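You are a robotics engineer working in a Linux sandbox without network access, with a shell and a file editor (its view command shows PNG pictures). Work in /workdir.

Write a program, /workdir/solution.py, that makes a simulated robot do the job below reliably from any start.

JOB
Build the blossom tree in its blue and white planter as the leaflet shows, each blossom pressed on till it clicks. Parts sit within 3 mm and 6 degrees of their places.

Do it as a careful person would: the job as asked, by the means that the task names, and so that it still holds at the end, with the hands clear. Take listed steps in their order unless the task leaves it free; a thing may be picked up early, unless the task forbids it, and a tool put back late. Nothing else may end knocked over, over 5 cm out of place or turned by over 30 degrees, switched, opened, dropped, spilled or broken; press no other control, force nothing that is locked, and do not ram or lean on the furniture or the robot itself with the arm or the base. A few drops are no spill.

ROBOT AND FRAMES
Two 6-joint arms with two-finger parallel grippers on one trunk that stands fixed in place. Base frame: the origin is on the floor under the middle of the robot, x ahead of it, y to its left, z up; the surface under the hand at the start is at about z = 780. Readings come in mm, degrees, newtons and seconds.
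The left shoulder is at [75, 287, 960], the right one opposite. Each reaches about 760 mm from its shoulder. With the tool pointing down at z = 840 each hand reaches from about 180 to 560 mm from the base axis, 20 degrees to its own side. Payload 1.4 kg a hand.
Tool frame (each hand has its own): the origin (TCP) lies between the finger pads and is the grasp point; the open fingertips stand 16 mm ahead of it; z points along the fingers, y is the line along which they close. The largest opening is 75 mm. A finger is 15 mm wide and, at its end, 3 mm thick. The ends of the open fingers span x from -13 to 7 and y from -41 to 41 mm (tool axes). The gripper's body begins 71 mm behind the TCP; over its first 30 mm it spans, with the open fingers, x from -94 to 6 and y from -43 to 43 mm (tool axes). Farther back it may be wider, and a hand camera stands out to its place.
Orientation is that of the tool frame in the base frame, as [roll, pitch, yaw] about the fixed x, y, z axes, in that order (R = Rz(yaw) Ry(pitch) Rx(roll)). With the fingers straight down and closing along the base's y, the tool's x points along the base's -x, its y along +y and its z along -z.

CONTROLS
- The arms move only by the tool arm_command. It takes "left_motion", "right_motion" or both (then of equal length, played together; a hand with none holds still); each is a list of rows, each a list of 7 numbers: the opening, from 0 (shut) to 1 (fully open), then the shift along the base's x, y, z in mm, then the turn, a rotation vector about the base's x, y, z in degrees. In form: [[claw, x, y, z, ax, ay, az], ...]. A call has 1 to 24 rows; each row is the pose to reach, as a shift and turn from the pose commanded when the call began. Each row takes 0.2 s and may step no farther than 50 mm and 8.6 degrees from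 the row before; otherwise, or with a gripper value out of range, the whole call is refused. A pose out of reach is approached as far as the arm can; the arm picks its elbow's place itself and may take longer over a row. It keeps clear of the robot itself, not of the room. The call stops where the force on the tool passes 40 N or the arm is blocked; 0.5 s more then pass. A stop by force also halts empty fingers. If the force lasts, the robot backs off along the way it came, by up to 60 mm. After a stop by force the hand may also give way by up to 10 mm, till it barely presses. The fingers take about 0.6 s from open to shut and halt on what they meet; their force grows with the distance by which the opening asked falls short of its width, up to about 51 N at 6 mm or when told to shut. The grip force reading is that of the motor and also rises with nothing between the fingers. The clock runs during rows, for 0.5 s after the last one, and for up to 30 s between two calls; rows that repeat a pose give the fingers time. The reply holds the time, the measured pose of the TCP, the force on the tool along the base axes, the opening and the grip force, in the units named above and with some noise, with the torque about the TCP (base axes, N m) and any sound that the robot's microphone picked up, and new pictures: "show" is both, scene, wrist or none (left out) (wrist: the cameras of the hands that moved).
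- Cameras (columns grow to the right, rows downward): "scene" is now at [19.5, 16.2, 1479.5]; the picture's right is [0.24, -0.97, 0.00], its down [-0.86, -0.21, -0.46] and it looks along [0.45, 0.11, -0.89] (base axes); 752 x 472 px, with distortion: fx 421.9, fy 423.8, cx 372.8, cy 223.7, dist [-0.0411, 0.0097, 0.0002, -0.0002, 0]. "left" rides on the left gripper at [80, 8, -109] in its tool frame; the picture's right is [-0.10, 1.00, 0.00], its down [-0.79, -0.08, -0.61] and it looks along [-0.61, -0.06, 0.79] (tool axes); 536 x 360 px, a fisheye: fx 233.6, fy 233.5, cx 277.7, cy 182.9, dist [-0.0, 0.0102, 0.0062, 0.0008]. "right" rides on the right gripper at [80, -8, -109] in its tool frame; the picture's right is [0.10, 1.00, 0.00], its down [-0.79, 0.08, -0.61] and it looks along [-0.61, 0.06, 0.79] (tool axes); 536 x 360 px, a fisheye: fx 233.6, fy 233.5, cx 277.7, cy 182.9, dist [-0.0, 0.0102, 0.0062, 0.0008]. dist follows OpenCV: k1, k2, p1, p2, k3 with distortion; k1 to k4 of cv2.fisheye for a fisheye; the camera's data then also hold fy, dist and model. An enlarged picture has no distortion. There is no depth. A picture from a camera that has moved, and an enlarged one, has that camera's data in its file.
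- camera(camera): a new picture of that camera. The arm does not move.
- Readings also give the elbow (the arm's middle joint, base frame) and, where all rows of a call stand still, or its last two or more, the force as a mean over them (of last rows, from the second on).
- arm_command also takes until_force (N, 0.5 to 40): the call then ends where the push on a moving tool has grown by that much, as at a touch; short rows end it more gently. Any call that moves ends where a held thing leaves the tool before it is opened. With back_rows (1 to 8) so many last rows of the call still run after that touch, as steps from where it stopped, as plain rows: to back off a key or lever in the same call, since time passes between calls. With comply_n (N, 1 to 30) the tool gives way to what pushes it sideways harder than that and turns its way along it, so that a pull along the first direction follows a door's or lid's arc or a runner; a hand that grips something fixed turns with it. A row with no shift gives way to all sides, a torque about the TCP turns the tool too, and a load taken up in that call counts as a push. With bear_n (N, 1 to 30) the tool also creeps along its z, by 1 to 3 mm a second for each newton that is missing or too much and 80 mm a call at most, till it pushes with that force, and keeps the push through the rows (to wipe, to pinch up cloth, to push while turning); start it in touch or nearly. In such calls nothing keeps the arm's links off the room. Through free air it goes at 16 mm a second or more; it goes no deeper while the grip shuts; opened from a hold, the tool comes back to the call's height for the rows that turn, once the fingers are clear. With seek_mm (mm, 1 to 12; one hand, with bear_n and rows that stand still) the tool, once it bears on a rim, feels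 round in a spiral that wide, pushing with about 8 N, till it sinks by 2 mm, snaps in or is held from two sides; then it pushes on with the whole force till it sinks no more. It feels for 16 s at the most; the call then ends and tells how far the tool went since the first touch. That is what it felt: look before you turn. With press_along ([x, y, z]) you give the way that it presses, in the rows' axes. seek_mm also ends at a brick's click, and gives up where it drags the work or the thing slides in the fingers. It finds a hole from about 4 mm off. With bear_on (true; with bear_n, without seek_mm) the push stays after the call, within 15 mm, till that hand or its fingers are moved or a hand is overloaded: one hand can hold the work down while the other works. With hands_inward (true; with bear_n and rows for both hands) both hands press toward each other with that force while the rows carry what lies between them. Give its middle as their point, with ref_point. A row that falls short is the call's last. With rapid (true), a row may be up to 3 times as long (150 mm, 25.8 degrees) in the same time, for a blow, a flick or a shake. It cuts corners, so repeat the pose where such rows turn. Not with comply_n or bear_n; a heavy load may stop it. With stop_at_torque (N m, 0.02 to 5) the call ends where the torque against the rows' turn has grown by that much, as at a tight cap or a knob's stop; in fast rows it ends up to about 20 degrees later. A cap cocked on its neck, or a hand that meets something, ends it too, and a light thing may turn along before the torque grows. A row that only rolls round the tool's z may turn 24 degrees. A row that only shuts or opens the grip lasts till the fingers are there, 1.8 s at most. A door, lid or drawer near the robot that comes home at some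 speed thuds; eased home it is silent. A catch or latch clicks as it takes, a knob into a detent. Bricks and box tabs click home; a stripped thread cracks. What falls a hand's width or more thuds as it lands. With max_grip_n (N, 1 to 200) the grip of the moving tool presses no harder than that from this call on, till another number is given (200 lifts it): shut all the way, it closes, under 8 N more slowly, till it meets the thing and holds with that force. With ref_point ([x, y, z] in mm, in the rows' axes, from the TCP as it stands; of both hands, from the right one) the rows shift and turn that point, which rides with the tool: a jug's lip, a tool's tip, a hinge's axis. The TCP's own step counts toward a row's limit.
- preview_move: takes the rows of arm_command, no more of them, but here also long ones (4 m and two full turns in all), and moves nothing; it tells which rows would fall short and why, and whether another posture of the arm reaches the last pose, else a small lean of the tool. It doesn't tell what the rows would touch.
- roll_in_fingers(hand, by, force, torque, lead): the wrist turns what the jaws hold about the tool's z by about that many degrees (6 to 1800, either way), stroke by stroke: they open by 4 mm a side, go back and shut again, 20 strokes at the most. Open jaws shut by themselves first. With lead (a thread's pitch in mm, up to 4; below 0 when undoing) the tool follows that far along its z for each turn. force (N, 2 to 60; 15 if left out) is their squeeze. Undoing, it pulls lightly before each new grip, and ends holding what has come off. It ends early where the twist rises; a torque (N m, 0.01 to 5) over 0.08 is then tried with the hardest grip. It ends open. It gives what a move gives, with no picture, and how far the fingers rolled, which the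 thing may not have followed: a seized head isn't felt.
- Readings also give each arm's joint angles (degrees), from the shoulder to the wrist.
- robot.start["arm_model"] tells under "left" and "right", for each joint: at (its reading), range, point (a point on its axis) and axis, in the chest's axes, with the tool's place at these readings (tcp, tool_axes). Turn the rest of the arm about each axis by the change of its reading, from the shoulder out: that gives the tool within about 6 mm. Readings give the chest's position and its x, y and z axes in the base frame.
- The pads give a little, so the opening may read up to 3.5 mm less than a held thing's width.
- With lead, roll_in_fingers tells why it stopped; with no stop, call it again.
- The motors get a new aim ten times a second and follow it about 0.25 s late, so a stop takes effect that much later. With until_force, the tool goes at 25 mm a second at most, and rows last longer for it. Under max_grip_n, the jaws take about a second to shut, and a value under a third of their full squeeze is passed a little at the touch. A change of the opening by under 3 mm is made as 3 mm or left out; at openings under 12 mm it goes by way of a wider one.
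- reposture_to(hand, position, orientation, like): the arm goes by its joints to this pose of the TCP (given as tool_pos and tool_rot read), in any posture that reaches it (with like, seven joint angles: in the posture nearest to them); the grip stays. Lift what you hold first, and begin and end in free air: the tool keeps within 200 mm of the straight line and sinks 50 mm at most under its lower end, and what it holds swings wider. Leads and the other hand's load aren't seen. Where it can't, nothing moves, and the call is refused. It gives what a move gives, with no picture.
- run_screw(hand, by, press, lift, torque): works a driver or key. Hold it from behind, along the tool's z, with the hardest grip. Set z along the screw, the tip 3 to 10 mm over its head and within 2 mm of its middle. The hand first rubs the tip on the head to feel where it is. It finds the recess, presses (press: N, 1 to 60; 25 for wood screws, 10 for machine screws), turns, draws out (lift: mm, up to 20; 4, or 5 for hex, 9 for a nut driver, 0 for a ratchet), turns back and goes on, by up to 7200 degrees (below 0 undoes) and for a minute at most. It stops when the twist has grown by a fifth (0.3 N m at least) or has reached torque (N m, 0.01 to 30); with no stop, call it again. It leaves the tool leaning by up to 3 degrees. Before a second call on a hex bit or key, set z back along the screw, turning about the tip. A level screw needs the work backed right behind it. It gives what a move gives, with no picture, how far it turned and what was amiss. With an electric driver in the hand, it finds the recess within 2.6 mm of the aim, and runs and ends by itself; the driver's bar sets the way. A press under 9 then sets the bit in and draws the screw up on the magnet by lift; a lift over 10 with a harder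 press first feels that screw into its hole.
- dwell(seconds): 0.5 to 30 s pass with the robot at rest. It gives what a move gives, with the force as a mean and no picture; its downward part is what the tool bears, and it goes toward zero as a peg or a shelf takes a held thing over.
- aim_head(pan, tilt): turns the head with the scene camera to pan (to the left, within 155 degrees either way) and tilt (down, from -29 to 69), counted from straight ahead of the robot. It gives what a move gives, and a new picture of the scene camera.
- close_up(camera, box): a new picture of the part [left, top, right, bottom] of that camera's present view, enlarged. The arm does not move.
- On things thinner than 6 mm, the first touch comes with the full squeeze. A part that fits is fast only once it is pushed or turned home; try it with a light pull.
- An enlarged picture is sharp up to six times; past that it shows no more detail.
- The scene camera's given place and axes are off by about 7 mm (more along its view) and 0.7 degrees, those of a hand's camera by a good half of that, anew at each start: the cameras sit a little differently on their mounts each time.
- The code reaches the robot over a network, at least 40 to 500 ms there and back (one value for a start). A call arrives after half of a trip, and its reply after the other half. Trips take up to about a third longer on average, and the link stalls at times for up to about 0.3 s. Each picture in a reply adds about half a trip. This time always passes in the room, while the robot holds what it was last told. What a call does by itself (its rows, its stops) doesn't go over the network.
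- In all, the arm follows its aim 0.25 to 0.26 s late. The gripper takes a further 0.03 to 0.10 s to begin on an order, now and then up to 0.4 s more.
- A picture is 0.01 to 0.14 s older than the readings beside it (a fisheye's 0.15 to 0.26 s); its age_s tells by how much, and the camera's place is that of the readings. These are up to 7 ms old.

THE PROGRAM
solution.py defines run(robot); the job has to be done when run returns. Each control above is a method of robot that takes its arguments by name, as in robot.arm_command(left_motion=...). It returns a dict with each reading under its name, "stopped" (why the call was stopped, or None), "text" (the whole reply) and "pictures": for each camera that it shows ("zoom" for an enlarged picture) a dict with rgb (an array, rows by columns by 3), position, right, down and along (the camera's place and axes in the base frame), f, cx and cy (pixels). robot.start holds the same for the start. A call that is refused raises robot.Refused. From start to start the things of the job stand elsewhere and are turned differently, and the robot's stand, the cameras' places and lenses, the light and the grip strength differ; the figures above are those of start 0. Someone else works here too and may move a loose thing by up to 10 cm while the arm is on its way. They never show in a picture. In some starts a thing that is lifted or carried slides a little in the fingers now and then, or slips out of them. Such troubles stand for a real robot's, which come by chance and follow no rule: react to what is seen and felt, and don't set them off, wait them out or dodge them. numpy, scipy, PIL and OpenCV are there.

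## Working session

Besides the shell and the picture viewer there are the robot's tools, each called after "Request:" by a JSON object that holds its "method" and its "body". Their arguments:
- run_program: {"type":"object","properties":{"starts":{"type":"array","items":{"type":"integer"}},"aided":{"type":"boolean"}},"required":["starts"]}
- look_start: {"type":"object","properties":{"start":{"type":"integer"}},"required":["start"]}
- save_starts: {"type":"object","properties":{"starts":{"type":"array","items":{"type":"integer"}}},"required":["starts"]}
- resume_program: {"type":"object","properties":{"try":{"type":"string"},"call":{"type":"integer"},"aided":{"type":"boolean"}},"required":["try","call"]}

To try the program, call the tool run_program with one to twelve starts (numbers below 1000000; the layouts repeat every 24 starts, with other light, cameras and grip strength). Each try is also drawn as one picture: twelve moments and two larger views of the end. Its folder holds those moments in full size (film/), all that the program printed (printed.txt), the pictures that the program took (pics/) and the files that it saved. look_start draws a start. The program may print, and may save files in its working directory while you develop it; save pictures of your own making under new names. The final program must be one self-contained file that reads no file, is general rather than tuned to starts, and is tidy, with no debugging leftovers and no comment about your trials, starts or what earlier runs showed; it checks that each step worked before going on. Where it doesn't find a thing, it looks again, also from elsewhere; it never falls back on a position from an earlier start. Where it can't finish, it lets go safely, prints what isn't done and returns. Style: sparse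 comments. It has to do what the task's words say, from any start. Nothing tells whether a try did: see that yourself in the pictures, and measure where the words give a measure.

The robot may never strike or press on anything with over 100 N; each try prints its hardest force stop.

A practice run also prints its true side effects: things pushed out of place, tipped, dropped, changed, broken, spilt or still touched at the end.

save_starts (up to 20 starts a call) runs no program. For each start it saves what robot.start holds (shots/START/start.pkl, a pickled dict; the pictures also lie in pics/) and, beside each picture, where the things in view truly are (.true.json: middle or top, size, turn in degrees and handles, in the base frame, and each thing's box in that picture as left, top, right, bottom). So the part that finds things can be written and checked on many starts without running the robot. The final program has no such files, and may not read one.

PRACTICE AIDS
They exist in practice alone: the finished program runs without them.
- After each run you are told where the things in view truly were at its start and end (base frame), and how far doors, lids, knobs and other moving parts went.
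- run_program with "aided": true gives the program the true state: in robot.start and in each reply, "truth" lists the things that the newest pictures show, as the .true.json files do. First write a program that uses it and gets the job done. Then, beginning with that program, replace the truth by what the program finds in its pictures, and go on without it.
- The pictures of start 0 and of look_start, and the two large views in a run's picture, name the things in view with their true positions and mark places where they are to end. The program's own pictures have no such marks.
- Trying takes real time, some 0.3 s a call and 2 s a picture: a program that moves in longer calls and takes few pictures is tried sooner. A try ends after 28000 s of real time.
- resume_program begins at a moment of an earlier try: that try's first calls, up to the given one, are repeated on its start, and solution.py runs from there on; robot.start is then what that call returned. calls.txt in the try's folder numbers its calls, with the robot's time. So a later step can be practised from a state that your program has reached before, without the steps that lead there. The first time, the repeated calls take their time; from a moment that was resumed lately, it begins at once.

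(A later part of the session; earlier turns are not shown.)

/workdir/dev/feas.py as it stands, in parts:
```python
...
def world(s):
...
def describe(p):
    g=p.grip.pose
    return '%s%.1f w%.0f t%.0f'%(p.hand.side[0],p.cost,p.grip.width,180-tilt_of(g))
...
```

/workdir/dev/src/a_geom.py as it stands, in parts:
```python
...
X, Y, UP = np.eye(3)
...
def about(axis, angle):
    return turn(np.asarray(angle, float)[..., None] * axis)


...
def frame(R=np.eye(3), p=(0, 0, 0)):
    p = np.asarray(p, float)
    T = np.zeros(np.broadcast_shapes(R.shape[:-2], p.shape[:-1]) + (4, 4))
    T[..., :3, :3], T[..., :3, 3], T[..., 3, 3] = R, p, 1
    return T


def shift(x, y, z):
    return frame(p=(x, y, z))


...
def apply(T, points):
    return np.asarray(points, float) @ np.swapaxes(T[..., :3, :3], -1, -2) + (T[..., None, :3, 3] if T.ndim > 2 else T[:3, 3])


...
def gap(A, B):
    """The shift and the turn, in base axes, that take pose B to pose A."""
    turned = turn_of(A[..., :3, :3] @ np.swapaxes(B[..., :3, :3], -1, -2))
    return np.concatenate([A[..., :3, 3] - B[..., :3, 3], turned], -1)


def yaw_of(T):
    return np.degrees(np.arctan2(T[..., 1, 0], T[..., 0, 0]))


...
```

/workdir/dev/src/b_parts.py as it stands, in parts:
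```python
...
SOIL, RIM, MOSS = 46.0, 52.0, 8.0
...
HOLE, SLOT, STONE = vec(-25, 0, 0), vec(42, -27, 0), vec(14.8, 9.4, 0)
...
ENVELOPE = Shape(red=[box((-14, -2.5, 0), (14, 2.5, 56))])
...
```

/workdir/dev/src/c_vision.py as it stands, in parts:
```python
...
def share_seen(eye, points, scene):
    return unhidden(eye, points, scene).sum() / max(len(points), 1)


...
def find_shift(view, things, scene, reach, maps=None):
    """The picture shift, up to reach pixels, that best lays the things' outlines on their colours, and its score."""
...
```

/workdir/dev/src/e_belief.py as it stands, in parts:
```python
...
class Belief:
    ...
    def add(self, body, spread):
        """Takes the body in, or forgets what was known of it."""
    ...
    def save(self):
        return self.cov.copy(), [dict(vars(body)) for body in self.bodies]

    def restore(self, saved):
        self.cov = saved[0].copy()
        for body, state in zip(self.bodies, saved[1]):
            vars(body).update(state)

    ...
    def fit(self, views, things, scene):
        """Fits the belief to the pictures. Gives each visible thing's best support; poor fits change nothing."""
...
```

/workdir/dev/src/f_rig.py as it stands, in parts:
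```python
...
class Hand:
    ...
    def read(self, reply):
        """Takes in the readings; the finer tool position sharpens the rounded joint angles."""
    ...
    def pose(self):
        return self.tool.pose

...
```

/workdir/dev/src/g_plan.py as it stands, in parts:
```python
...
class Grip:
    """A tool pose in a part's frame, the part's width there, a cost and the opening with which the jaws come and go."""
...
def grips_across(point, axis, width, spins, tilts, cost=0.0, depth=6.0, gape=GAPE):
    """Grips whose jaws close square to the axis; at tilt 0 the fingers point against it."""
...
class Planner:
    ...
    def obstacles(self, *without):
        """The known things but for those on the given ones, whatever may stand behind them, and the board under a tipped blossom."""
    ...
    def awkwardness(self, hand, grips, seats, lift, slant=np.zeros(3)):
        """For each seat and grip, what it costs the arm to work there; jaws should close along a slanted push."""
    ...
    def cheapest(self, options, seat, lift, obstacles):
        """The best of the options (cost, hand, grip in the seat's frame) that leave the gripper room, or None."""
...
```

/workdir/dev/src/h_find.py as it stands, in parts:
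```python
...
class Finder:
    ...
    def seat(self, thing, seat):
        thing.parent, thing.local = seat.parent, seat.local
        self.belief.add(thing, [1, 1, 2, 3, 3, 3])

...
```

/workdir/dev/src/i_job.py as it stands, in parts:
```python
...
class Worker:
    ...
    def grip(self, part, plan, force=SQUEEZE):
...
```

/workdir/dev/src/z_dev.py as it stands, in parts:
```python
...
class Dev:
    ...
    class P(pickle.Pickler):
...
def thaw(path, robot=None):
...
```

```bash
cd /workdir/dev; cat > q22.py <<'E'
from feas import *
def built(s,upto=99):
    job=world(s)
    for k,step in enumerate(job.steps[:upto]):
        part=step.parts[0] if len(step.parts)==1 else job.blossoms[k-5]
        part.parent,part.local=step.base,step.goals[0].local
        if part not in job.rig.things: job.rig.things.append(part)
    return job
if __name__=='__main__':
  for s in map(int,sys.argv[1:]):
    o=[]
    for upto in (3,99):
        job=built(s,upto); env=job.racked[1]; P=job.planner; seat=job.steps[2].goals[0]
        grips=[g for x in (-9,0,9) for z in (42,50) for g in grips_across((x,0,z),UP,5,[90,270],np.arange(-90,91,5),0,10,24)]
        grips=[Grip(g.pose@frame(about(X,l)),5,abs(l)/20,24) for g in grips for l in (0,-15,15)]
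        for P.leeway in (0,60):
            opts=[(c,h,g) for h in job.rig.hands for c,g in zip(P.awkwardness(h,grips,[seat],0)[0],grips)]
            t=time.time(); p=P.cheapest(opts,seat,0,P.obstacles(env))
            if p: break
        o.append('NONE' if not p else '%s lee%d dir%s'%(describe(p),P.leeway,(seat.pose@p.grip.pose)[:3,2].round(1))+' %.0fs'%(time.time()-t))
    print(o,flush=True)
E
(python3 q22.py 0 2 4 6 8 10 12 14 16 18 20 22 > /tmp/f1.txt 2>&1 & python3 q22.py 1 3 5 7 9 11 13 15 17 19 21 23 > /tmp/f2.txt 2>&1; wait); cat /tmp/f1.txt /tmp/f2.txt | sort -n | sed 's/edge [0-9]* //g' | cut -c1-150
```

```text
0 0 ['r1.8 w5 t60 lee0 dir[ 0.   0.9 -0.5] 4s', 'r2.6 w5 t56 lee0 dir[-0.2  0.8 -0.6] 5s']
1 1 ['r1.9 w5 t60 lee0 dir[ 0.1  0.9 -0.5] 2s', 'r2.2 w5 t56 lee0 dir[-0.2  0.8 -0.6] 3s']
2 2 ['r1.9 w5 t60 lee0 dir[ 0.   0.9 -0.5] 4s', 'r2.3 w5 t56 lee0 dir[-0.2  0.8 -0.6] 5s']
3 3 ['r2.0 w5 t60 lee0 dir[ 0.1  0.9 -0.5] 2s', 'r2.3 w5 t56 lee0 dir[-0.2  0.8 -0.6] 2s']
4 4 ['r1.8 w5 t60 lee0 dir[ 0.2  0.9 -0.5] 4s', 'r2.6 w5 t56 lee0 dir[-0.1  0.8 -0.6] 5s']
5 5 ['l1.0 w5 t25 lee0 dir[-0.1 -0.4 -0.9] 2s', 'l2.3 w5 t35 lee0 dir[-0.2 -0.5 -0.8] 6s']
6 6 ['r1.5 w5 t33 lee0 dir[-0.3  0.5 -0.8] 3s', 'r1.7 w5 t45 lee0 dir[-0.   0.7 -0.7] 4s']
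7 7 ['r1.9 w5 t47 lee0 dir[-0.2  0.7 -0.7] 2s', 'r2.2 w5 t56 lee0 dir[-0.2  0.8 -0.6] 3s']
8 8 ['r1.8 w5 t60 lee0 dir[ 0.2  0.9 -0.5] 3s', 'r2.5 w5 t56 lee0 dir[-0.1  0.8 -0.6] 5s']
9 9 ['r1.9 w5 t60 lee0 dir[ 0.1  0.9 -0.5] 4s', 'r2.2 w5 t56 lee0 dir[-0.2  0.8 -0.6] 5s']
10 10 ['l1.6 w5 t25 lee0 dir[ 0.  -0.4 -0.9] 2s', 'l1.7 w5 t40 lee0 dir[ 0.  -0.6 -0.8] 3s']
11 11 ['r1.9 w5 t60 lee0 dir[ 0.   0.9 -0.5] 2s', 'r3.1 w5 t56 lee0 dir[-0.3  0.8 -0.6] 4s']
12 12 ['l1.7 w5 t60 lee0 dir[ 0.1 -0.9 -0.5] 4s', 'NONE']
13 13 ['r1.7 w5 t33 lee0 dir[-0.3  0.5 -0.8] 3s', 'r2.1 w5 t45 lee0 dir[-0.   0.7 -0.7] 4s']
14 14 ['l1.4 w5 t25 lee0 dir[ 0.3  0.3 -0.9] 3s', 'l3.8 w5 t33 lee0 dir[ 0.3  0.5 -0.8] 6s']
15 15 ['l1.0 w5 t25 lee0 dir[-0.  -0.4 -0.9] 1s', 'l1.4 w5 t40 lee0 dir[-0.  -0.6 -0.8] 3s']
16 16 ['r1.2 w5 t25 lee0 dir[-0.   0.4 -0.9] 2s', 'r1.4 w5 t45 lee0 dir[-0.   0.7 -0.7] 3s']
17 17 ['r1.5 w5 t33 lee0 dir[-0.3  0.5 -0.8] 3s', 'r1.9 w5 t45 lee0 dir[ 0.   0.7 -0.7] 5s']
18 18 ['r1.0 w5 t25 lee0 dir[-0.1  0.4 -0.9] 2s', 'r1.3 w5 t45 lee0 dir[-0.1  0.7 -0.7] 4s']
19 19 ['r1.9 w5 t60 lee0 dir[ 0.1  0.9 -0.5] 4s', 'r2.2 w5 t56 lee0 dir[-0.2  0.8 -0.6] 5s']
20 20 ['r1.7 w5 t38 lee0 dir[-0.3  0.5 -0.8] 4s', 'r2.1 w5 t56 lee0 dir[-0.3  0.8 -0.6] 5s']
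21 21 ['r1.8 w5 t25 lee0 dir[ 0.   0.4 -0.9] 3s', 'r2.0 w5 t45 lee0 dir[ 0.   0.7 -0.7] 3s']
22 22 ['r1.2 w5 t25 lee0 dir[-0.2  0.4 -0.9] 2s', 'r2.3 w5 t35 lee0 dir[-0.2  0.5 -0.8] 5s']
23 23 ['r1.8 w5 t60 lee0 dir[ 0.1  0.9 -0.5] 3s', 'r2.7 w5 t56 lee0 dir[-0.1  0.8 -0.6] 4s']
```

```bash
cd /workdir/dev; cat > q23.py <<'E'
from dv2 import *
def tipped(local): return [local@frame(about(X,l),(0,0,7))@shift(0,0,-6.6) for l in (-9,9)]
for d in sorted(glob.glob('/workdir/runs/03[5-8]_*')):
    if not os.path.exists(d+'/log.pkl') or ('is built' not in open(d+'/printed.txt').read() and 'start58' not in d): continue
    f=sorted(glob.glob(d+'/F*.pk'))[-1] if 'start58' not in d else d+'/F082.pk'
    bel,views,things,scene=thaw(f); bel.fit(views,things,scene)
    env=[t for t in things if t.shape is ENVELOPE][0]
    rest=frame(about(UP,180*(abs(yaw_of(env.local))>90)),SLOT+(SOIL+MOSS-16)*UP); saved=bel.save(); o=[]
    top=apply(env.parent.pose@rest,np.c_[np.linspace(-14,14,15),np.zeros(15),np.full(15,56)])
    seen=share_seen(views[0].pose[:3,3],top,[t for t in scene if t is not env])
    for l in [rest]+tipped(rest):
        env.local=l; bel.add(env,[.7,.7,.5,1.5,1.5,1.5]); s=bel.fit(views,things,scene).get(env,0)
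        o.append('%5.1f %.2f %.2f'%(gap(env.local,rest)[3],s,find_shift(views[0],[env],scene,1)[1])); bel.restore(saved)
    print(d[14:],'%.2f'%seen,' | '.join(o),flush=True)
E
python3 q23.py
```

```text
035_start28 1.00  -0.7 1.00 0.74 |  -3.7 1.00 0.74 |   7.0 0.58 0.46
035_start30 1.00  -0.2 1.00 0.79 |  -8.1 0.58 0.44 |   7.1 0.62 0.43
035_start31 1.00  -0.6 0.96 0.76 |  -3.9 1.00 0.75 |   7.2 0.62 0.49
035_start33 1.00  -0.5 1.00 0.80 |  -3.5 0.98 0.76 |   7.0 0.58 0.42
035_start35 1.00  -0.6 1.00 0.78 |  -3.8 1.00 0.78 |   7.8 0.65 0.50
035_start36 0.47   0.5 1.00 0.75 |   8.9 0.89 0.67 |  -8.2 0.62 0.48
035_start37 1.00  -0.5 1.00 0.79 |  -3.6 1.00 0.76 |   7.2 0.63 0.47
035_start41 1.00   1.4 1.00 0.77 |  -8.0 0.50 0.38 |   8.7 0.50 0.40
035_start42 1.00  -0.7 0.98 0.76 |  -3.0 0.96 0.75 |   6.1 0.54 0.39
035_start44 1.00   0.9 0.46 0.37 |   9.0 1.00 0.76 |  -7.9 0.42 0.33
035_start47 1.00  -0.6 1.00 0.74 |  -3.8 1.00 0.71 |   7.2 0.62 0.44
037_start24 1.00  -0.7 1.00 0.76 |  -3.7 0.98 0.73 |   6.8 0.70 0.42
037_start25 1.00  -2.5 0.98 0.72 |  -5.7 1.00 0.71 |   8.6 0.60 0.47
037_start26 1.00  -0.7 0.98 0.78 |  -3.7 1.00 0.73 |   6.8 0.69 0.42
037_start27 1.00  -0.7 1.00 0.75 |  -4.0 1.00 0.71 |   7.0 0.67 0.47
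037_start29 0.47   0.4 1.00 0.75 |  -9.0 0.00 0.20 |   6.7 0.59 0.36
037_start32 1.00  -0.9 0.95 0.77 |  -4.0 0.98 0.73 |   6.8 0.56 0.43
037_start34 0.47   0.5 1.00 0.79 |   8.7 0.71 0.58 |  -7.2 0.80 0.59
037_start38 1.00  -0.7 1.00 0.80 |  -3.7 1.00 0.79 |   6.8 0.60 0.45
037_start39 0.40   0.6 0.81 0.72 |   8.6 0.64 0.47 |  -8.1 0.50 0.30
037_start43 1.00  -0.5 0.98 0.78 |  -3.6 1.00 0.74 |   7.0 0.58 0.45
037_start46 1.00  -0.1 0.97 0.82 |   7.2 0.50 0.45 |  -8.6 0.58 0.46
038_start48 1.00   1.2 0.49 0.33 |  -8.4 0.41 0.27 |   9.0 0.97 0.74
038_start49 1.00  -0.9 1.00 0.76 |  -4.1 1.00 0.73 |   8.2 0.62 0.46
038_start50 1.00  -0.9 1.00 0.76 |  -3.9 1.00 0.75 |   6.7 0.57 0.43
038_start51 1.00  -0.4 1.00 0.75 |  -3.7 1.00 0.72 |   7.3 0.65 0.48
038_start52 1.00  -0.6 1.00 0.77 |  -3.6 0.95 0.68 |   7.1 0.56 0.41
038_start53 0.47   0.5 1.00 0.74 |   8.3 0.52 0.31 |  -6.9 0.50 0.36
038_start55 1.00  -1.0 1.00 0.75 |  -4.2 1.00 0.71 |   6.8 0.63 0.47
038_start56 1.00  -0.9 0.98 0.70 |  -4.0 0.98 0.70 |   6.7 0.61 0.45
038_start57 1.00  -0.8 1.00 0.79 |  -3.8 1.00 0.76 |   6.7 0.72 0.43
038_start58 0.40  -0.4 0.63 0.48 |   8.4 0.47 0.37 |  -8.8 0.83 0.69
038_start59 1.00  -0.8 0.98 0.80 |  -4.0 0.98 0.77 |   7.0 0.62 0.51
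```

```bash
cd /workdir/dev; wc -l src/*; cat mk2.sh; cat src/a_geom.py src/b_parts.py
```

```text
   188 src/a_geom.py
    95 src/b_parts.py
   244 src/c_vision.py
    73 src/d_arm.py
   157 src/e_belief.py
   265 src/f_rig.py
   436 src/g_plan.py
   224 src/h_find.py
   724 src/i_job.py
   108 src/z_dev.py
  2514 total
#!/bin/bash
# mk2.sh [experiment.py] : dev build ; mk2.sh final : clean build
cd /workdir/dev
if [ "$1" = final ]; then cat src/[a-y]_*.py > ../solution.py; else cat src/[a-z]_*.py $1 > ../solution.py; fi
python3 -m py_compile ../solution.py
"""Builds the blossom tree: plate, trunk, envelope, two branches and six blossoms.

Every part has a model. Their poses and the errors of the arms and cameras are kept in one belief that is fitted
to the pictures, and each move is planned from that belief. Lengths are in mm, angles in degrees.
"""
import contextlib
import functools
import itertools

import cv2
import numpy as np
from scipy.spatial import ConvexHull
from scipy.spatial.transform import Rotation

TABLE = 780.0
X, Y, UP = np.eye(3)


# ---------------------------------------------------------------- geometry

def vec(*values):
    return np.array(values, float)


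def norm(v):
    return np.linalg.norm(v, axis=-1)


def dot(u, v):
    return (u * v).sum(-1)


def unit(v):
    return v / np.maximum(norm(v), 1e-12)[..., None]


def turn(rotvec):
    rotvec = np.asarray(rotvec, float)
    matrices = Rotation.from_rotvec(np.radians(rotvec).reshape(-1, 3)).as_matrix()
    return matrices.reshape(rotvec.shape + (3,))


def turn_of(R):
    return np.degrees(Rotation.from_matrix(R.reshape(-1, 3, 3)).as_rotvec()).reshape(R.shape[:-1])


def about(axis, angle):
    return turn(np.asarray(angle, float)[..., None] * axis)


def angle_about(axis, u, v):
    return np.degrees(np.arctan2(dot(axis, np.cross(u, v)), dot(u, v) - dot(u, axis) * dot(v, axis)))


def rotate(R, v):
    return (R @ v[..., None])[..., 0]


def frame(R=np.eye(3), p=(0, 0, 0)):
    p = np.asarray(p, float)
    T = np.zeros(np.broadcast_shapes(R.shape[:-2], p.shape[:-1]) + (4, 4))
    T[..., :3, :3], T[..., :3, 3], T[..., 3, 3] = R, p, 1
    return T


def shift(x, y, z):
    return frame(p=(x, y, z))


def spin(angle):
    return frame(about(UP, angle))


def inv(T):
    back = np.swapaxes(T[..., :3, :3], -1, -2)
    return frame(back, -rotate(back, T[..., :3, 3]))


def apply(T, points):
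    return np.asarray(points, float) @ np.swapaxes(T[..., :3, :3], -1, -2) + (T[..., None, :3, 3] if T.ndim > 2 else T[:3, 3])


def moved(T, by):
    return frame(T[..., :3, :3], T[..., :3, 3] + by)


def gap(A, B):
    """The shift and the turn, in base axes, that take pose B to pose A."""
    turned = turn_of(A[..., :3, :3] @ np.swapaxes(B[..., :3, :3], -1, -2))
    return np.concatenate([A[..., :3, 3] - B[..., :3, 3], turned], -1)


def yaw_of(T):
    return np.degrees(np.arctan2(T[..., 1, 0], T[..., 0, 0]))


def tilt_of(T):
    return np.degrees(np.arccos(np.clip(T[..., 2, 2], -1, 1)))


def wrap(angle):
    return (angle + 180) % 360 - 180


def ramp(x, low, high):
    return np.clip((x - low) / (high - low), 0, 1)


def square_to(axis):
    return unit(np.cross(axis, Y if abs(axis[1]) < 0.95 else X))


def box(low, high):
    return np.array([[x, y, z] for x in (low[0], high[0]) for y in (low[1], high[1])
                     for z in (low[2], high[2])], float)


def ring(centre, radius, axis=UP, sides=12):
    return centre + radius * about(axis, np.arange(sides) * 360 / sides) @ square_to(axis)


def lathe(x, y, profile, sides=12):
    return np.vstack([ring(vec(x, y, z), r, sides=sides) for z, r in profile])


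def egg(radii):
    levels = np.radians([-75, -45, -20, 0, 20, 45, 75])
    return lathe(0, 0, zip(np.sin(levels), np.cos(levels)), 14) * radii


def limb(*nodes):
    """Convex pieces of a tube through nodes (x, y, z, radius)."""
    nodes = np.asarray(nodes, float)
    along = unit(np.diff(nodes[:, :3], axis=0))
    axes = unit(np.vstack([along[:1], along[1:] + along[:-1], along[-1:]]))
    rings = [ring(node[:3], node[3], axis) for node, axis in zip(nodes, axes)]
    return [np.vstack(pair) for pair in zip(rings, rings[1:])]


class Shape:
    """A union of convex pieces, given as lists by colour; plain pieces hide and block but are not looked for."""

    def __init__(self, grain=5.0, accuracy=0.2, margin=0.0, **pieces):
        self.accuracy, self.margin = accuracy, margin
        self.colours = np.array([colour for colour, group in pieces.items() for _ in group])
        pieces = [piece for group in pieces.values() for piece in group]
        self.points = np.vstack(pieces)
        self.first = np.cumsum([0] + [len(p) for p in pieces])
        self.low, self.high = self.points.min(0), self.points.max(0)
        self.middle, self.radius = (self.low + self.high) / 2, norm(self.high - self.low) / 2
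        self.centres = np.array([(p.min(0) + p.max(0)) / 2 for p in pieces])
        self.radii = np.array([norm(p - c).max() for p, c in zip(pieces, self.centres)])
        hulls = [ConvexHull(p) for p in pieces]
        faces = [np.unique(hull.equations.round(5), axis=0) for hull in hulls]
        most = max(map(len, faces))
        self.planes = np.array([f[np.arange(most) % len(f)] for f in faces])
        skin = [self.points]
        for hull, radius in zip(hulls, self.radii):
            n = int(2 * radius / grain) + 1
            mix = np.array([(i, j, n - i - j) for i in range(n + 1) for j in range(n + 1 - i)]) / n
            skin.append((mix @ hull.points[hull.simplices]).reshape(-1, 3))
        skin = np.vstack(skin)
        skin = skin[np.argsort(-norm(skin - self.middle))]
        self.skin = skin[np.unique(np.floor(skin / grain), axis=0, return_index=True)[1]]

    def hits(self, origin, directions):
        """Distance along each ray to each piece; inf where it misses or is as near as a camera's own housing."""
        to = self.centres - origin
        ahead = directions @ to.T
        ray, piece = np.nonzero(dot(to, to) - ahead ** 2 < self.radii ** 2)
        planes = self.planes[piece]
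        slope = np.einsum('ijk,ik->ij', planes[..., :3], directions[ray])
        t = -(planes[..., :3] @ origin + planes[..., 3]) / np.where(np.abs(slope) < 1e-9, 1e-9, slope)
        enter = np.where(slope < 0, t, -np.inf).max(1)
        leave = np.where(slope >= 0, t, np.inf).min(1)
        out = np.full(ahead.shape, np.inf)
        met = (enter < leave) & (enter > 35)
        out[ray[met], piece[met]] = enter[met]
        return out

    def distance(self, points, far):
        """The least distance from the points to the shape, at most far and negative inside."""
        points = points[((points > self.low - far) & (points < self.high + far)).all(1)]
        for centre, radius, planes in zip(self.centres, self.radii, self.planes):
            near = points[norm(points - centre) < radius + max(far, 0)]
            if len(near):
                far = min(far, (near @ planes[:, :3].T + planes[:, 3]).max(1).min())
        return far


# ---------------------------------------------------------------- models of the parts and of the gripper

def twig_ends(pins):
    return [lathe(x, y, [(z - 7.1, 3.0), (z - 3.0, 5.2), (z, 5.2)]) for x, y, z in pins]


def pin_pieces(pins):
    return [lathe(x, y, [(z, 2.0), (z + 5.2, 2.0), (z + 6.7, 1.6), (z + 7.7, 0.7)]) for x, y, z in pins]


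def socket_piece(x, y, z):
    return np.vstack([box((-7.6, -7.6, -16.6), (7.6, 7.6, 0)), box((-5, -5, -23.7), (5, 5, -16.6))]) + (x, y, z)


def branch_shape(main, twig, pins):
    stub = lathe(0, 0, [(0, 7.6), (16.5, 6.9)])
    return Shape(brown=[stub] + limb(*main) + limb(*twig) + twig_ends(pins), gold=pin_pieces(pins),
                 plain=[box((-4, -4, -BRANCH_PEG), (4, 4, 0))])


def finger_shape(side):
    sections = [(16, -1.9, 3.4, 0.2, 2.1, 0.5, 0.4, 1, 1), (13, -6.1, 7, 0, 3.6, 1.1, 1.4, 1.9, 2),
                (0, -18.3, 6.3, 0.1, 6, 3, 1.4, 3.4, 4.6), (-18, -35.1, 6.1, 1.3, 11.6, 3.7, 1.9, 4.1, 8.6),
                (-40, -58.4, 5.1, 2.4, 21.8, 5.8, 1.7, 8, 18.2), (-62, -61, 6.1, 3.2, 29.1, 5, 3.1, 20, 23.6)]
    rings = [np.array([[x0, y0, z], [x1, y0, z], [x0 + c0, y1, z], [x1 - c1, y1, z], [x0, y0 + e0, z], [x1, y0 + e1, z]])
             for z, x0, x1, y0, y1, c0, c1, e0, e1 in sections]
    pieces = [np.vstack(pair) * (1, side, 1) for pair in zip(rings, rings[1:])]
    return Shape(5.0, 0.6, black=pieces[:-1], plain=[pieces[-1], box((-96, 4, -66), (-55, 35, -41)) * (1, side, 1)])


SOIL, RIM, MOSS = 46.0, 52.0, 8.0
TRUNK_PEG, BRANCH_PEG, PIN = 28.0, 15.5, 7.7
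RACK_TOP, BOARD_TOP = 38.0, 8.0
HOLE, SLOT, STONE = vec(-25, 0, 0), vec(42, -27, 0), vec(14.8, 9.4, 0)
SOCKETS = [vec(-46, 0, 55.5), vec(64, 0, 83.8)]
TRUNK_PINS = [vec(-18, 0, 122.2), vec(28, 0, 140.2)]
LONG_PINS = [vec(-72, 0, 36), vec(-26, -20, 48)]
SHORT_PINS = [vec(48.2, 3.8, 34), vec(8.2, -32.2, 33.8)]
STEM = [(0.7, 0, 10, 12.6), (-2.9, 0, 28.2, 11.5), (7.4, 0, 53.7, 9.7), (20, 0, 80.6, 7.7), (19.1, 0, 108, 5.9),
        (28.2, 0, 134.7, 3.9)]
TRUNK_ARMS = [[(-4.8, 0, 22.2, 7.9), (-27.1, 0, 26.4, 6.7), (-46.1, 0, 33.1, 5.5)],
              [(8.9, 0, 52, 6.9), (37.1, 0, 54.4, 6.3), (64.5, 0, 61.3, 5.5)]]
TRUNK_TWIG = [(21.6, 0, 93.5, 5.1), (-3.9, 0, 103.3, 3.8), (-18, 0, 116.5, 3)]
LONG_LIMB = [(3.8, 0, 11.4, 6.1), (-22.1, 0, 24.1, 5.2), (-48.9, 3.8, 22.3, 4.3), (-72.1, -0.3, 30.2, 3.5)]
SHORT_LIMB = [(-4.1, -0.5, 11.5, 6.3), (24.6, 4, 21.2, 4.7), (48.3, 3.8, 28.1, 3.5)]
LONG_TWIG = [(-21.8, 1.4, 23.2, 5.3), (-24.2, -12, 31, 3.5), (-26, -20.1, 42.3, 3)]
SHORT_TWIG = [(2.5, 0.1, 13.4, 4.4), (6.2, -17.9, 18.7, 3.8), (8.3, -32.3, 27.7, 3)]

PLANTER = Shape(
    8.0,
    blue=[box((*low, RIM - 4.8), (*high, RIM)) for low, high in (
        ((-77, -52), (77, -42.6)), ((-77, 42.6), (77, 52)), ((-77, -52), (-67.3, 52)), ((67.3, -52), (77, 52)))],
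    plain=[box((-75, -50, 0), (75, 50, SOIL - 1))])
PLATE = Shape(
    8.0,
    green=[box((*low, 0), (*high, MOSS)) for low, high in (
        ((-66, -41), (-33.5, 41)), ((-16.5, -22.8), (66, 41)), ((-66, 8.5), (66, 41)), ((-66, -41), (26.3, -8.5)),
        ((-66, -41), (66, -31.2)), ((57.7, -41), (66, 41)), ((-66, -22.8), (66, -8.5)))],
    grey=[lathe(*STONE[:2], [(MOSS, 12.5), (20, 13.2), (31, 12.6), (37, 10), (41, 4)])])
TRUNK = Shape(
    brown=[lathe(0, 0, [(0, 18.1), (13.3, 13.1)])] + limb(*STEM) + limb(*TRUNK_TWIG) + limb(*TRUNK_ARMS[0]) + limb(*TRUNK_ARMS[1])
    + [socket_piece(*at) for at in SOCKETS] + twig_ends(TRUNK_PINS),
    gold=pin_pieces(TRUNK_PINS), plain=[box((-7, -7, -TRUNK_PEG), (7, 7, 0))])
ENVELOPE = Shape(red=[box((-14, -2.5, 0), (14, 2.5, 56))])
LONG = branch_shape(LONG_LIMB, LONG_TWIG, LONG_PINS)
SHORT = branch_shape(SHORT_LIMB, SHORT_TWIG, SHORT_PINS)
BLOSSOM = Shape(
    4.0,
    yellow=list(apply(spin(72 * np.arange(5)) @ frame(about(Y, -7.7), (9.25, 0, 15.5)), egg((7.37, 6.95, 3.84)))),
    orange=[egg((4.05, 4.05, 3.2)) + (0, 0, 17.6)], green=[lathe(0, 0, [(0, 5.64), (14, 7.37)])])
RACK = Shape(50.0, plain=[box((-130, -100, 0), (130, 100, 8)), box((-52, 33, 0), (127, 77, RACK_TOP)),
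                          box((-57, -67, 0), (62, -23, RACK_TOP)), box((80, 41, 0), (120, 69, 48))])
STAND = Shape(100.0, margin=6.0,
              white=[np.vstack([box((-210, -97, 0), (210, -92, 3)), box((-210, 42, 262), (210, 47, 265))])],
              plain=[np.vstack([box((-210, -92, 0), (210, -84, 1)), box((-210, 45, 260), (210, 53, 262))]),
                     np.vstack([box((-170, -92, 0), (170, 97, 1)), box((-170, 45, 260), (170, 97, 262))]),
                     box((-210, -92, 0), (210, 97, 5))])
# The dark patches on the leaflet's left half: from and to along its width, from and to along its height.
PRINT = [(-204, 7, 278, 298), (-204, -193, 247, 270), (-131, -91, 247, 270), (-197, -109, 170, 218), (-91, -20, 195, 226),
         (-202, -188, 116, 141), (-100, -86, 116, 141), (-172, -108, 18, 56), (-72, -10, 18, 56), (-160, -140, 56, 90)]
BOARD_PATCH = Shape(40.0, plain=[box((-45, -45, 0), (45, 45, BOARD_TOP - 2))])
BACKDROP = Shape(300.0, plain=[box((0, -900, 0), (400, 900, 72))])

DEPTH = {PLATE: RIM - SOIL, TRUNK: TRUNK_PEG, ENVELOPE: 16.0, LONG: BRANCH_PEG, SHORT: BRANCH_PEG, BLOSSOM: PIN}

# A seated part's play: sideways, up and down, in lean and in yaw.
PLAY = {PLATE: (0.8, 0.4, 0.3, 0.8), TRUNK: (0.5, 0.4, 1.5, 1.5), ENVELOPE: (0.7, 0.6, 3, 1.5), LONG: (0.5, 0.5, 2.5, 2),
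        SHORT: (0.5, 0.5, 2.5, 2), BLOSSOM: (0.2, 0.3, 0.7, 3)}

FINGERS = [finger_shape(1), finger_shape(-1)]
PALM = Shape(8.0, plain=[box((-94, -46, -90), (7, 46, -61)), lathe(-44, 0, [(-200, 30), (-88, 30)]),
                          box((-94, -20, -114), (-60, 20, -85)), box((70, -21, -131), (98, 21, -101))]
             + limb((-20, 0, -120, 10), (80, 0, -117, 12)))
```

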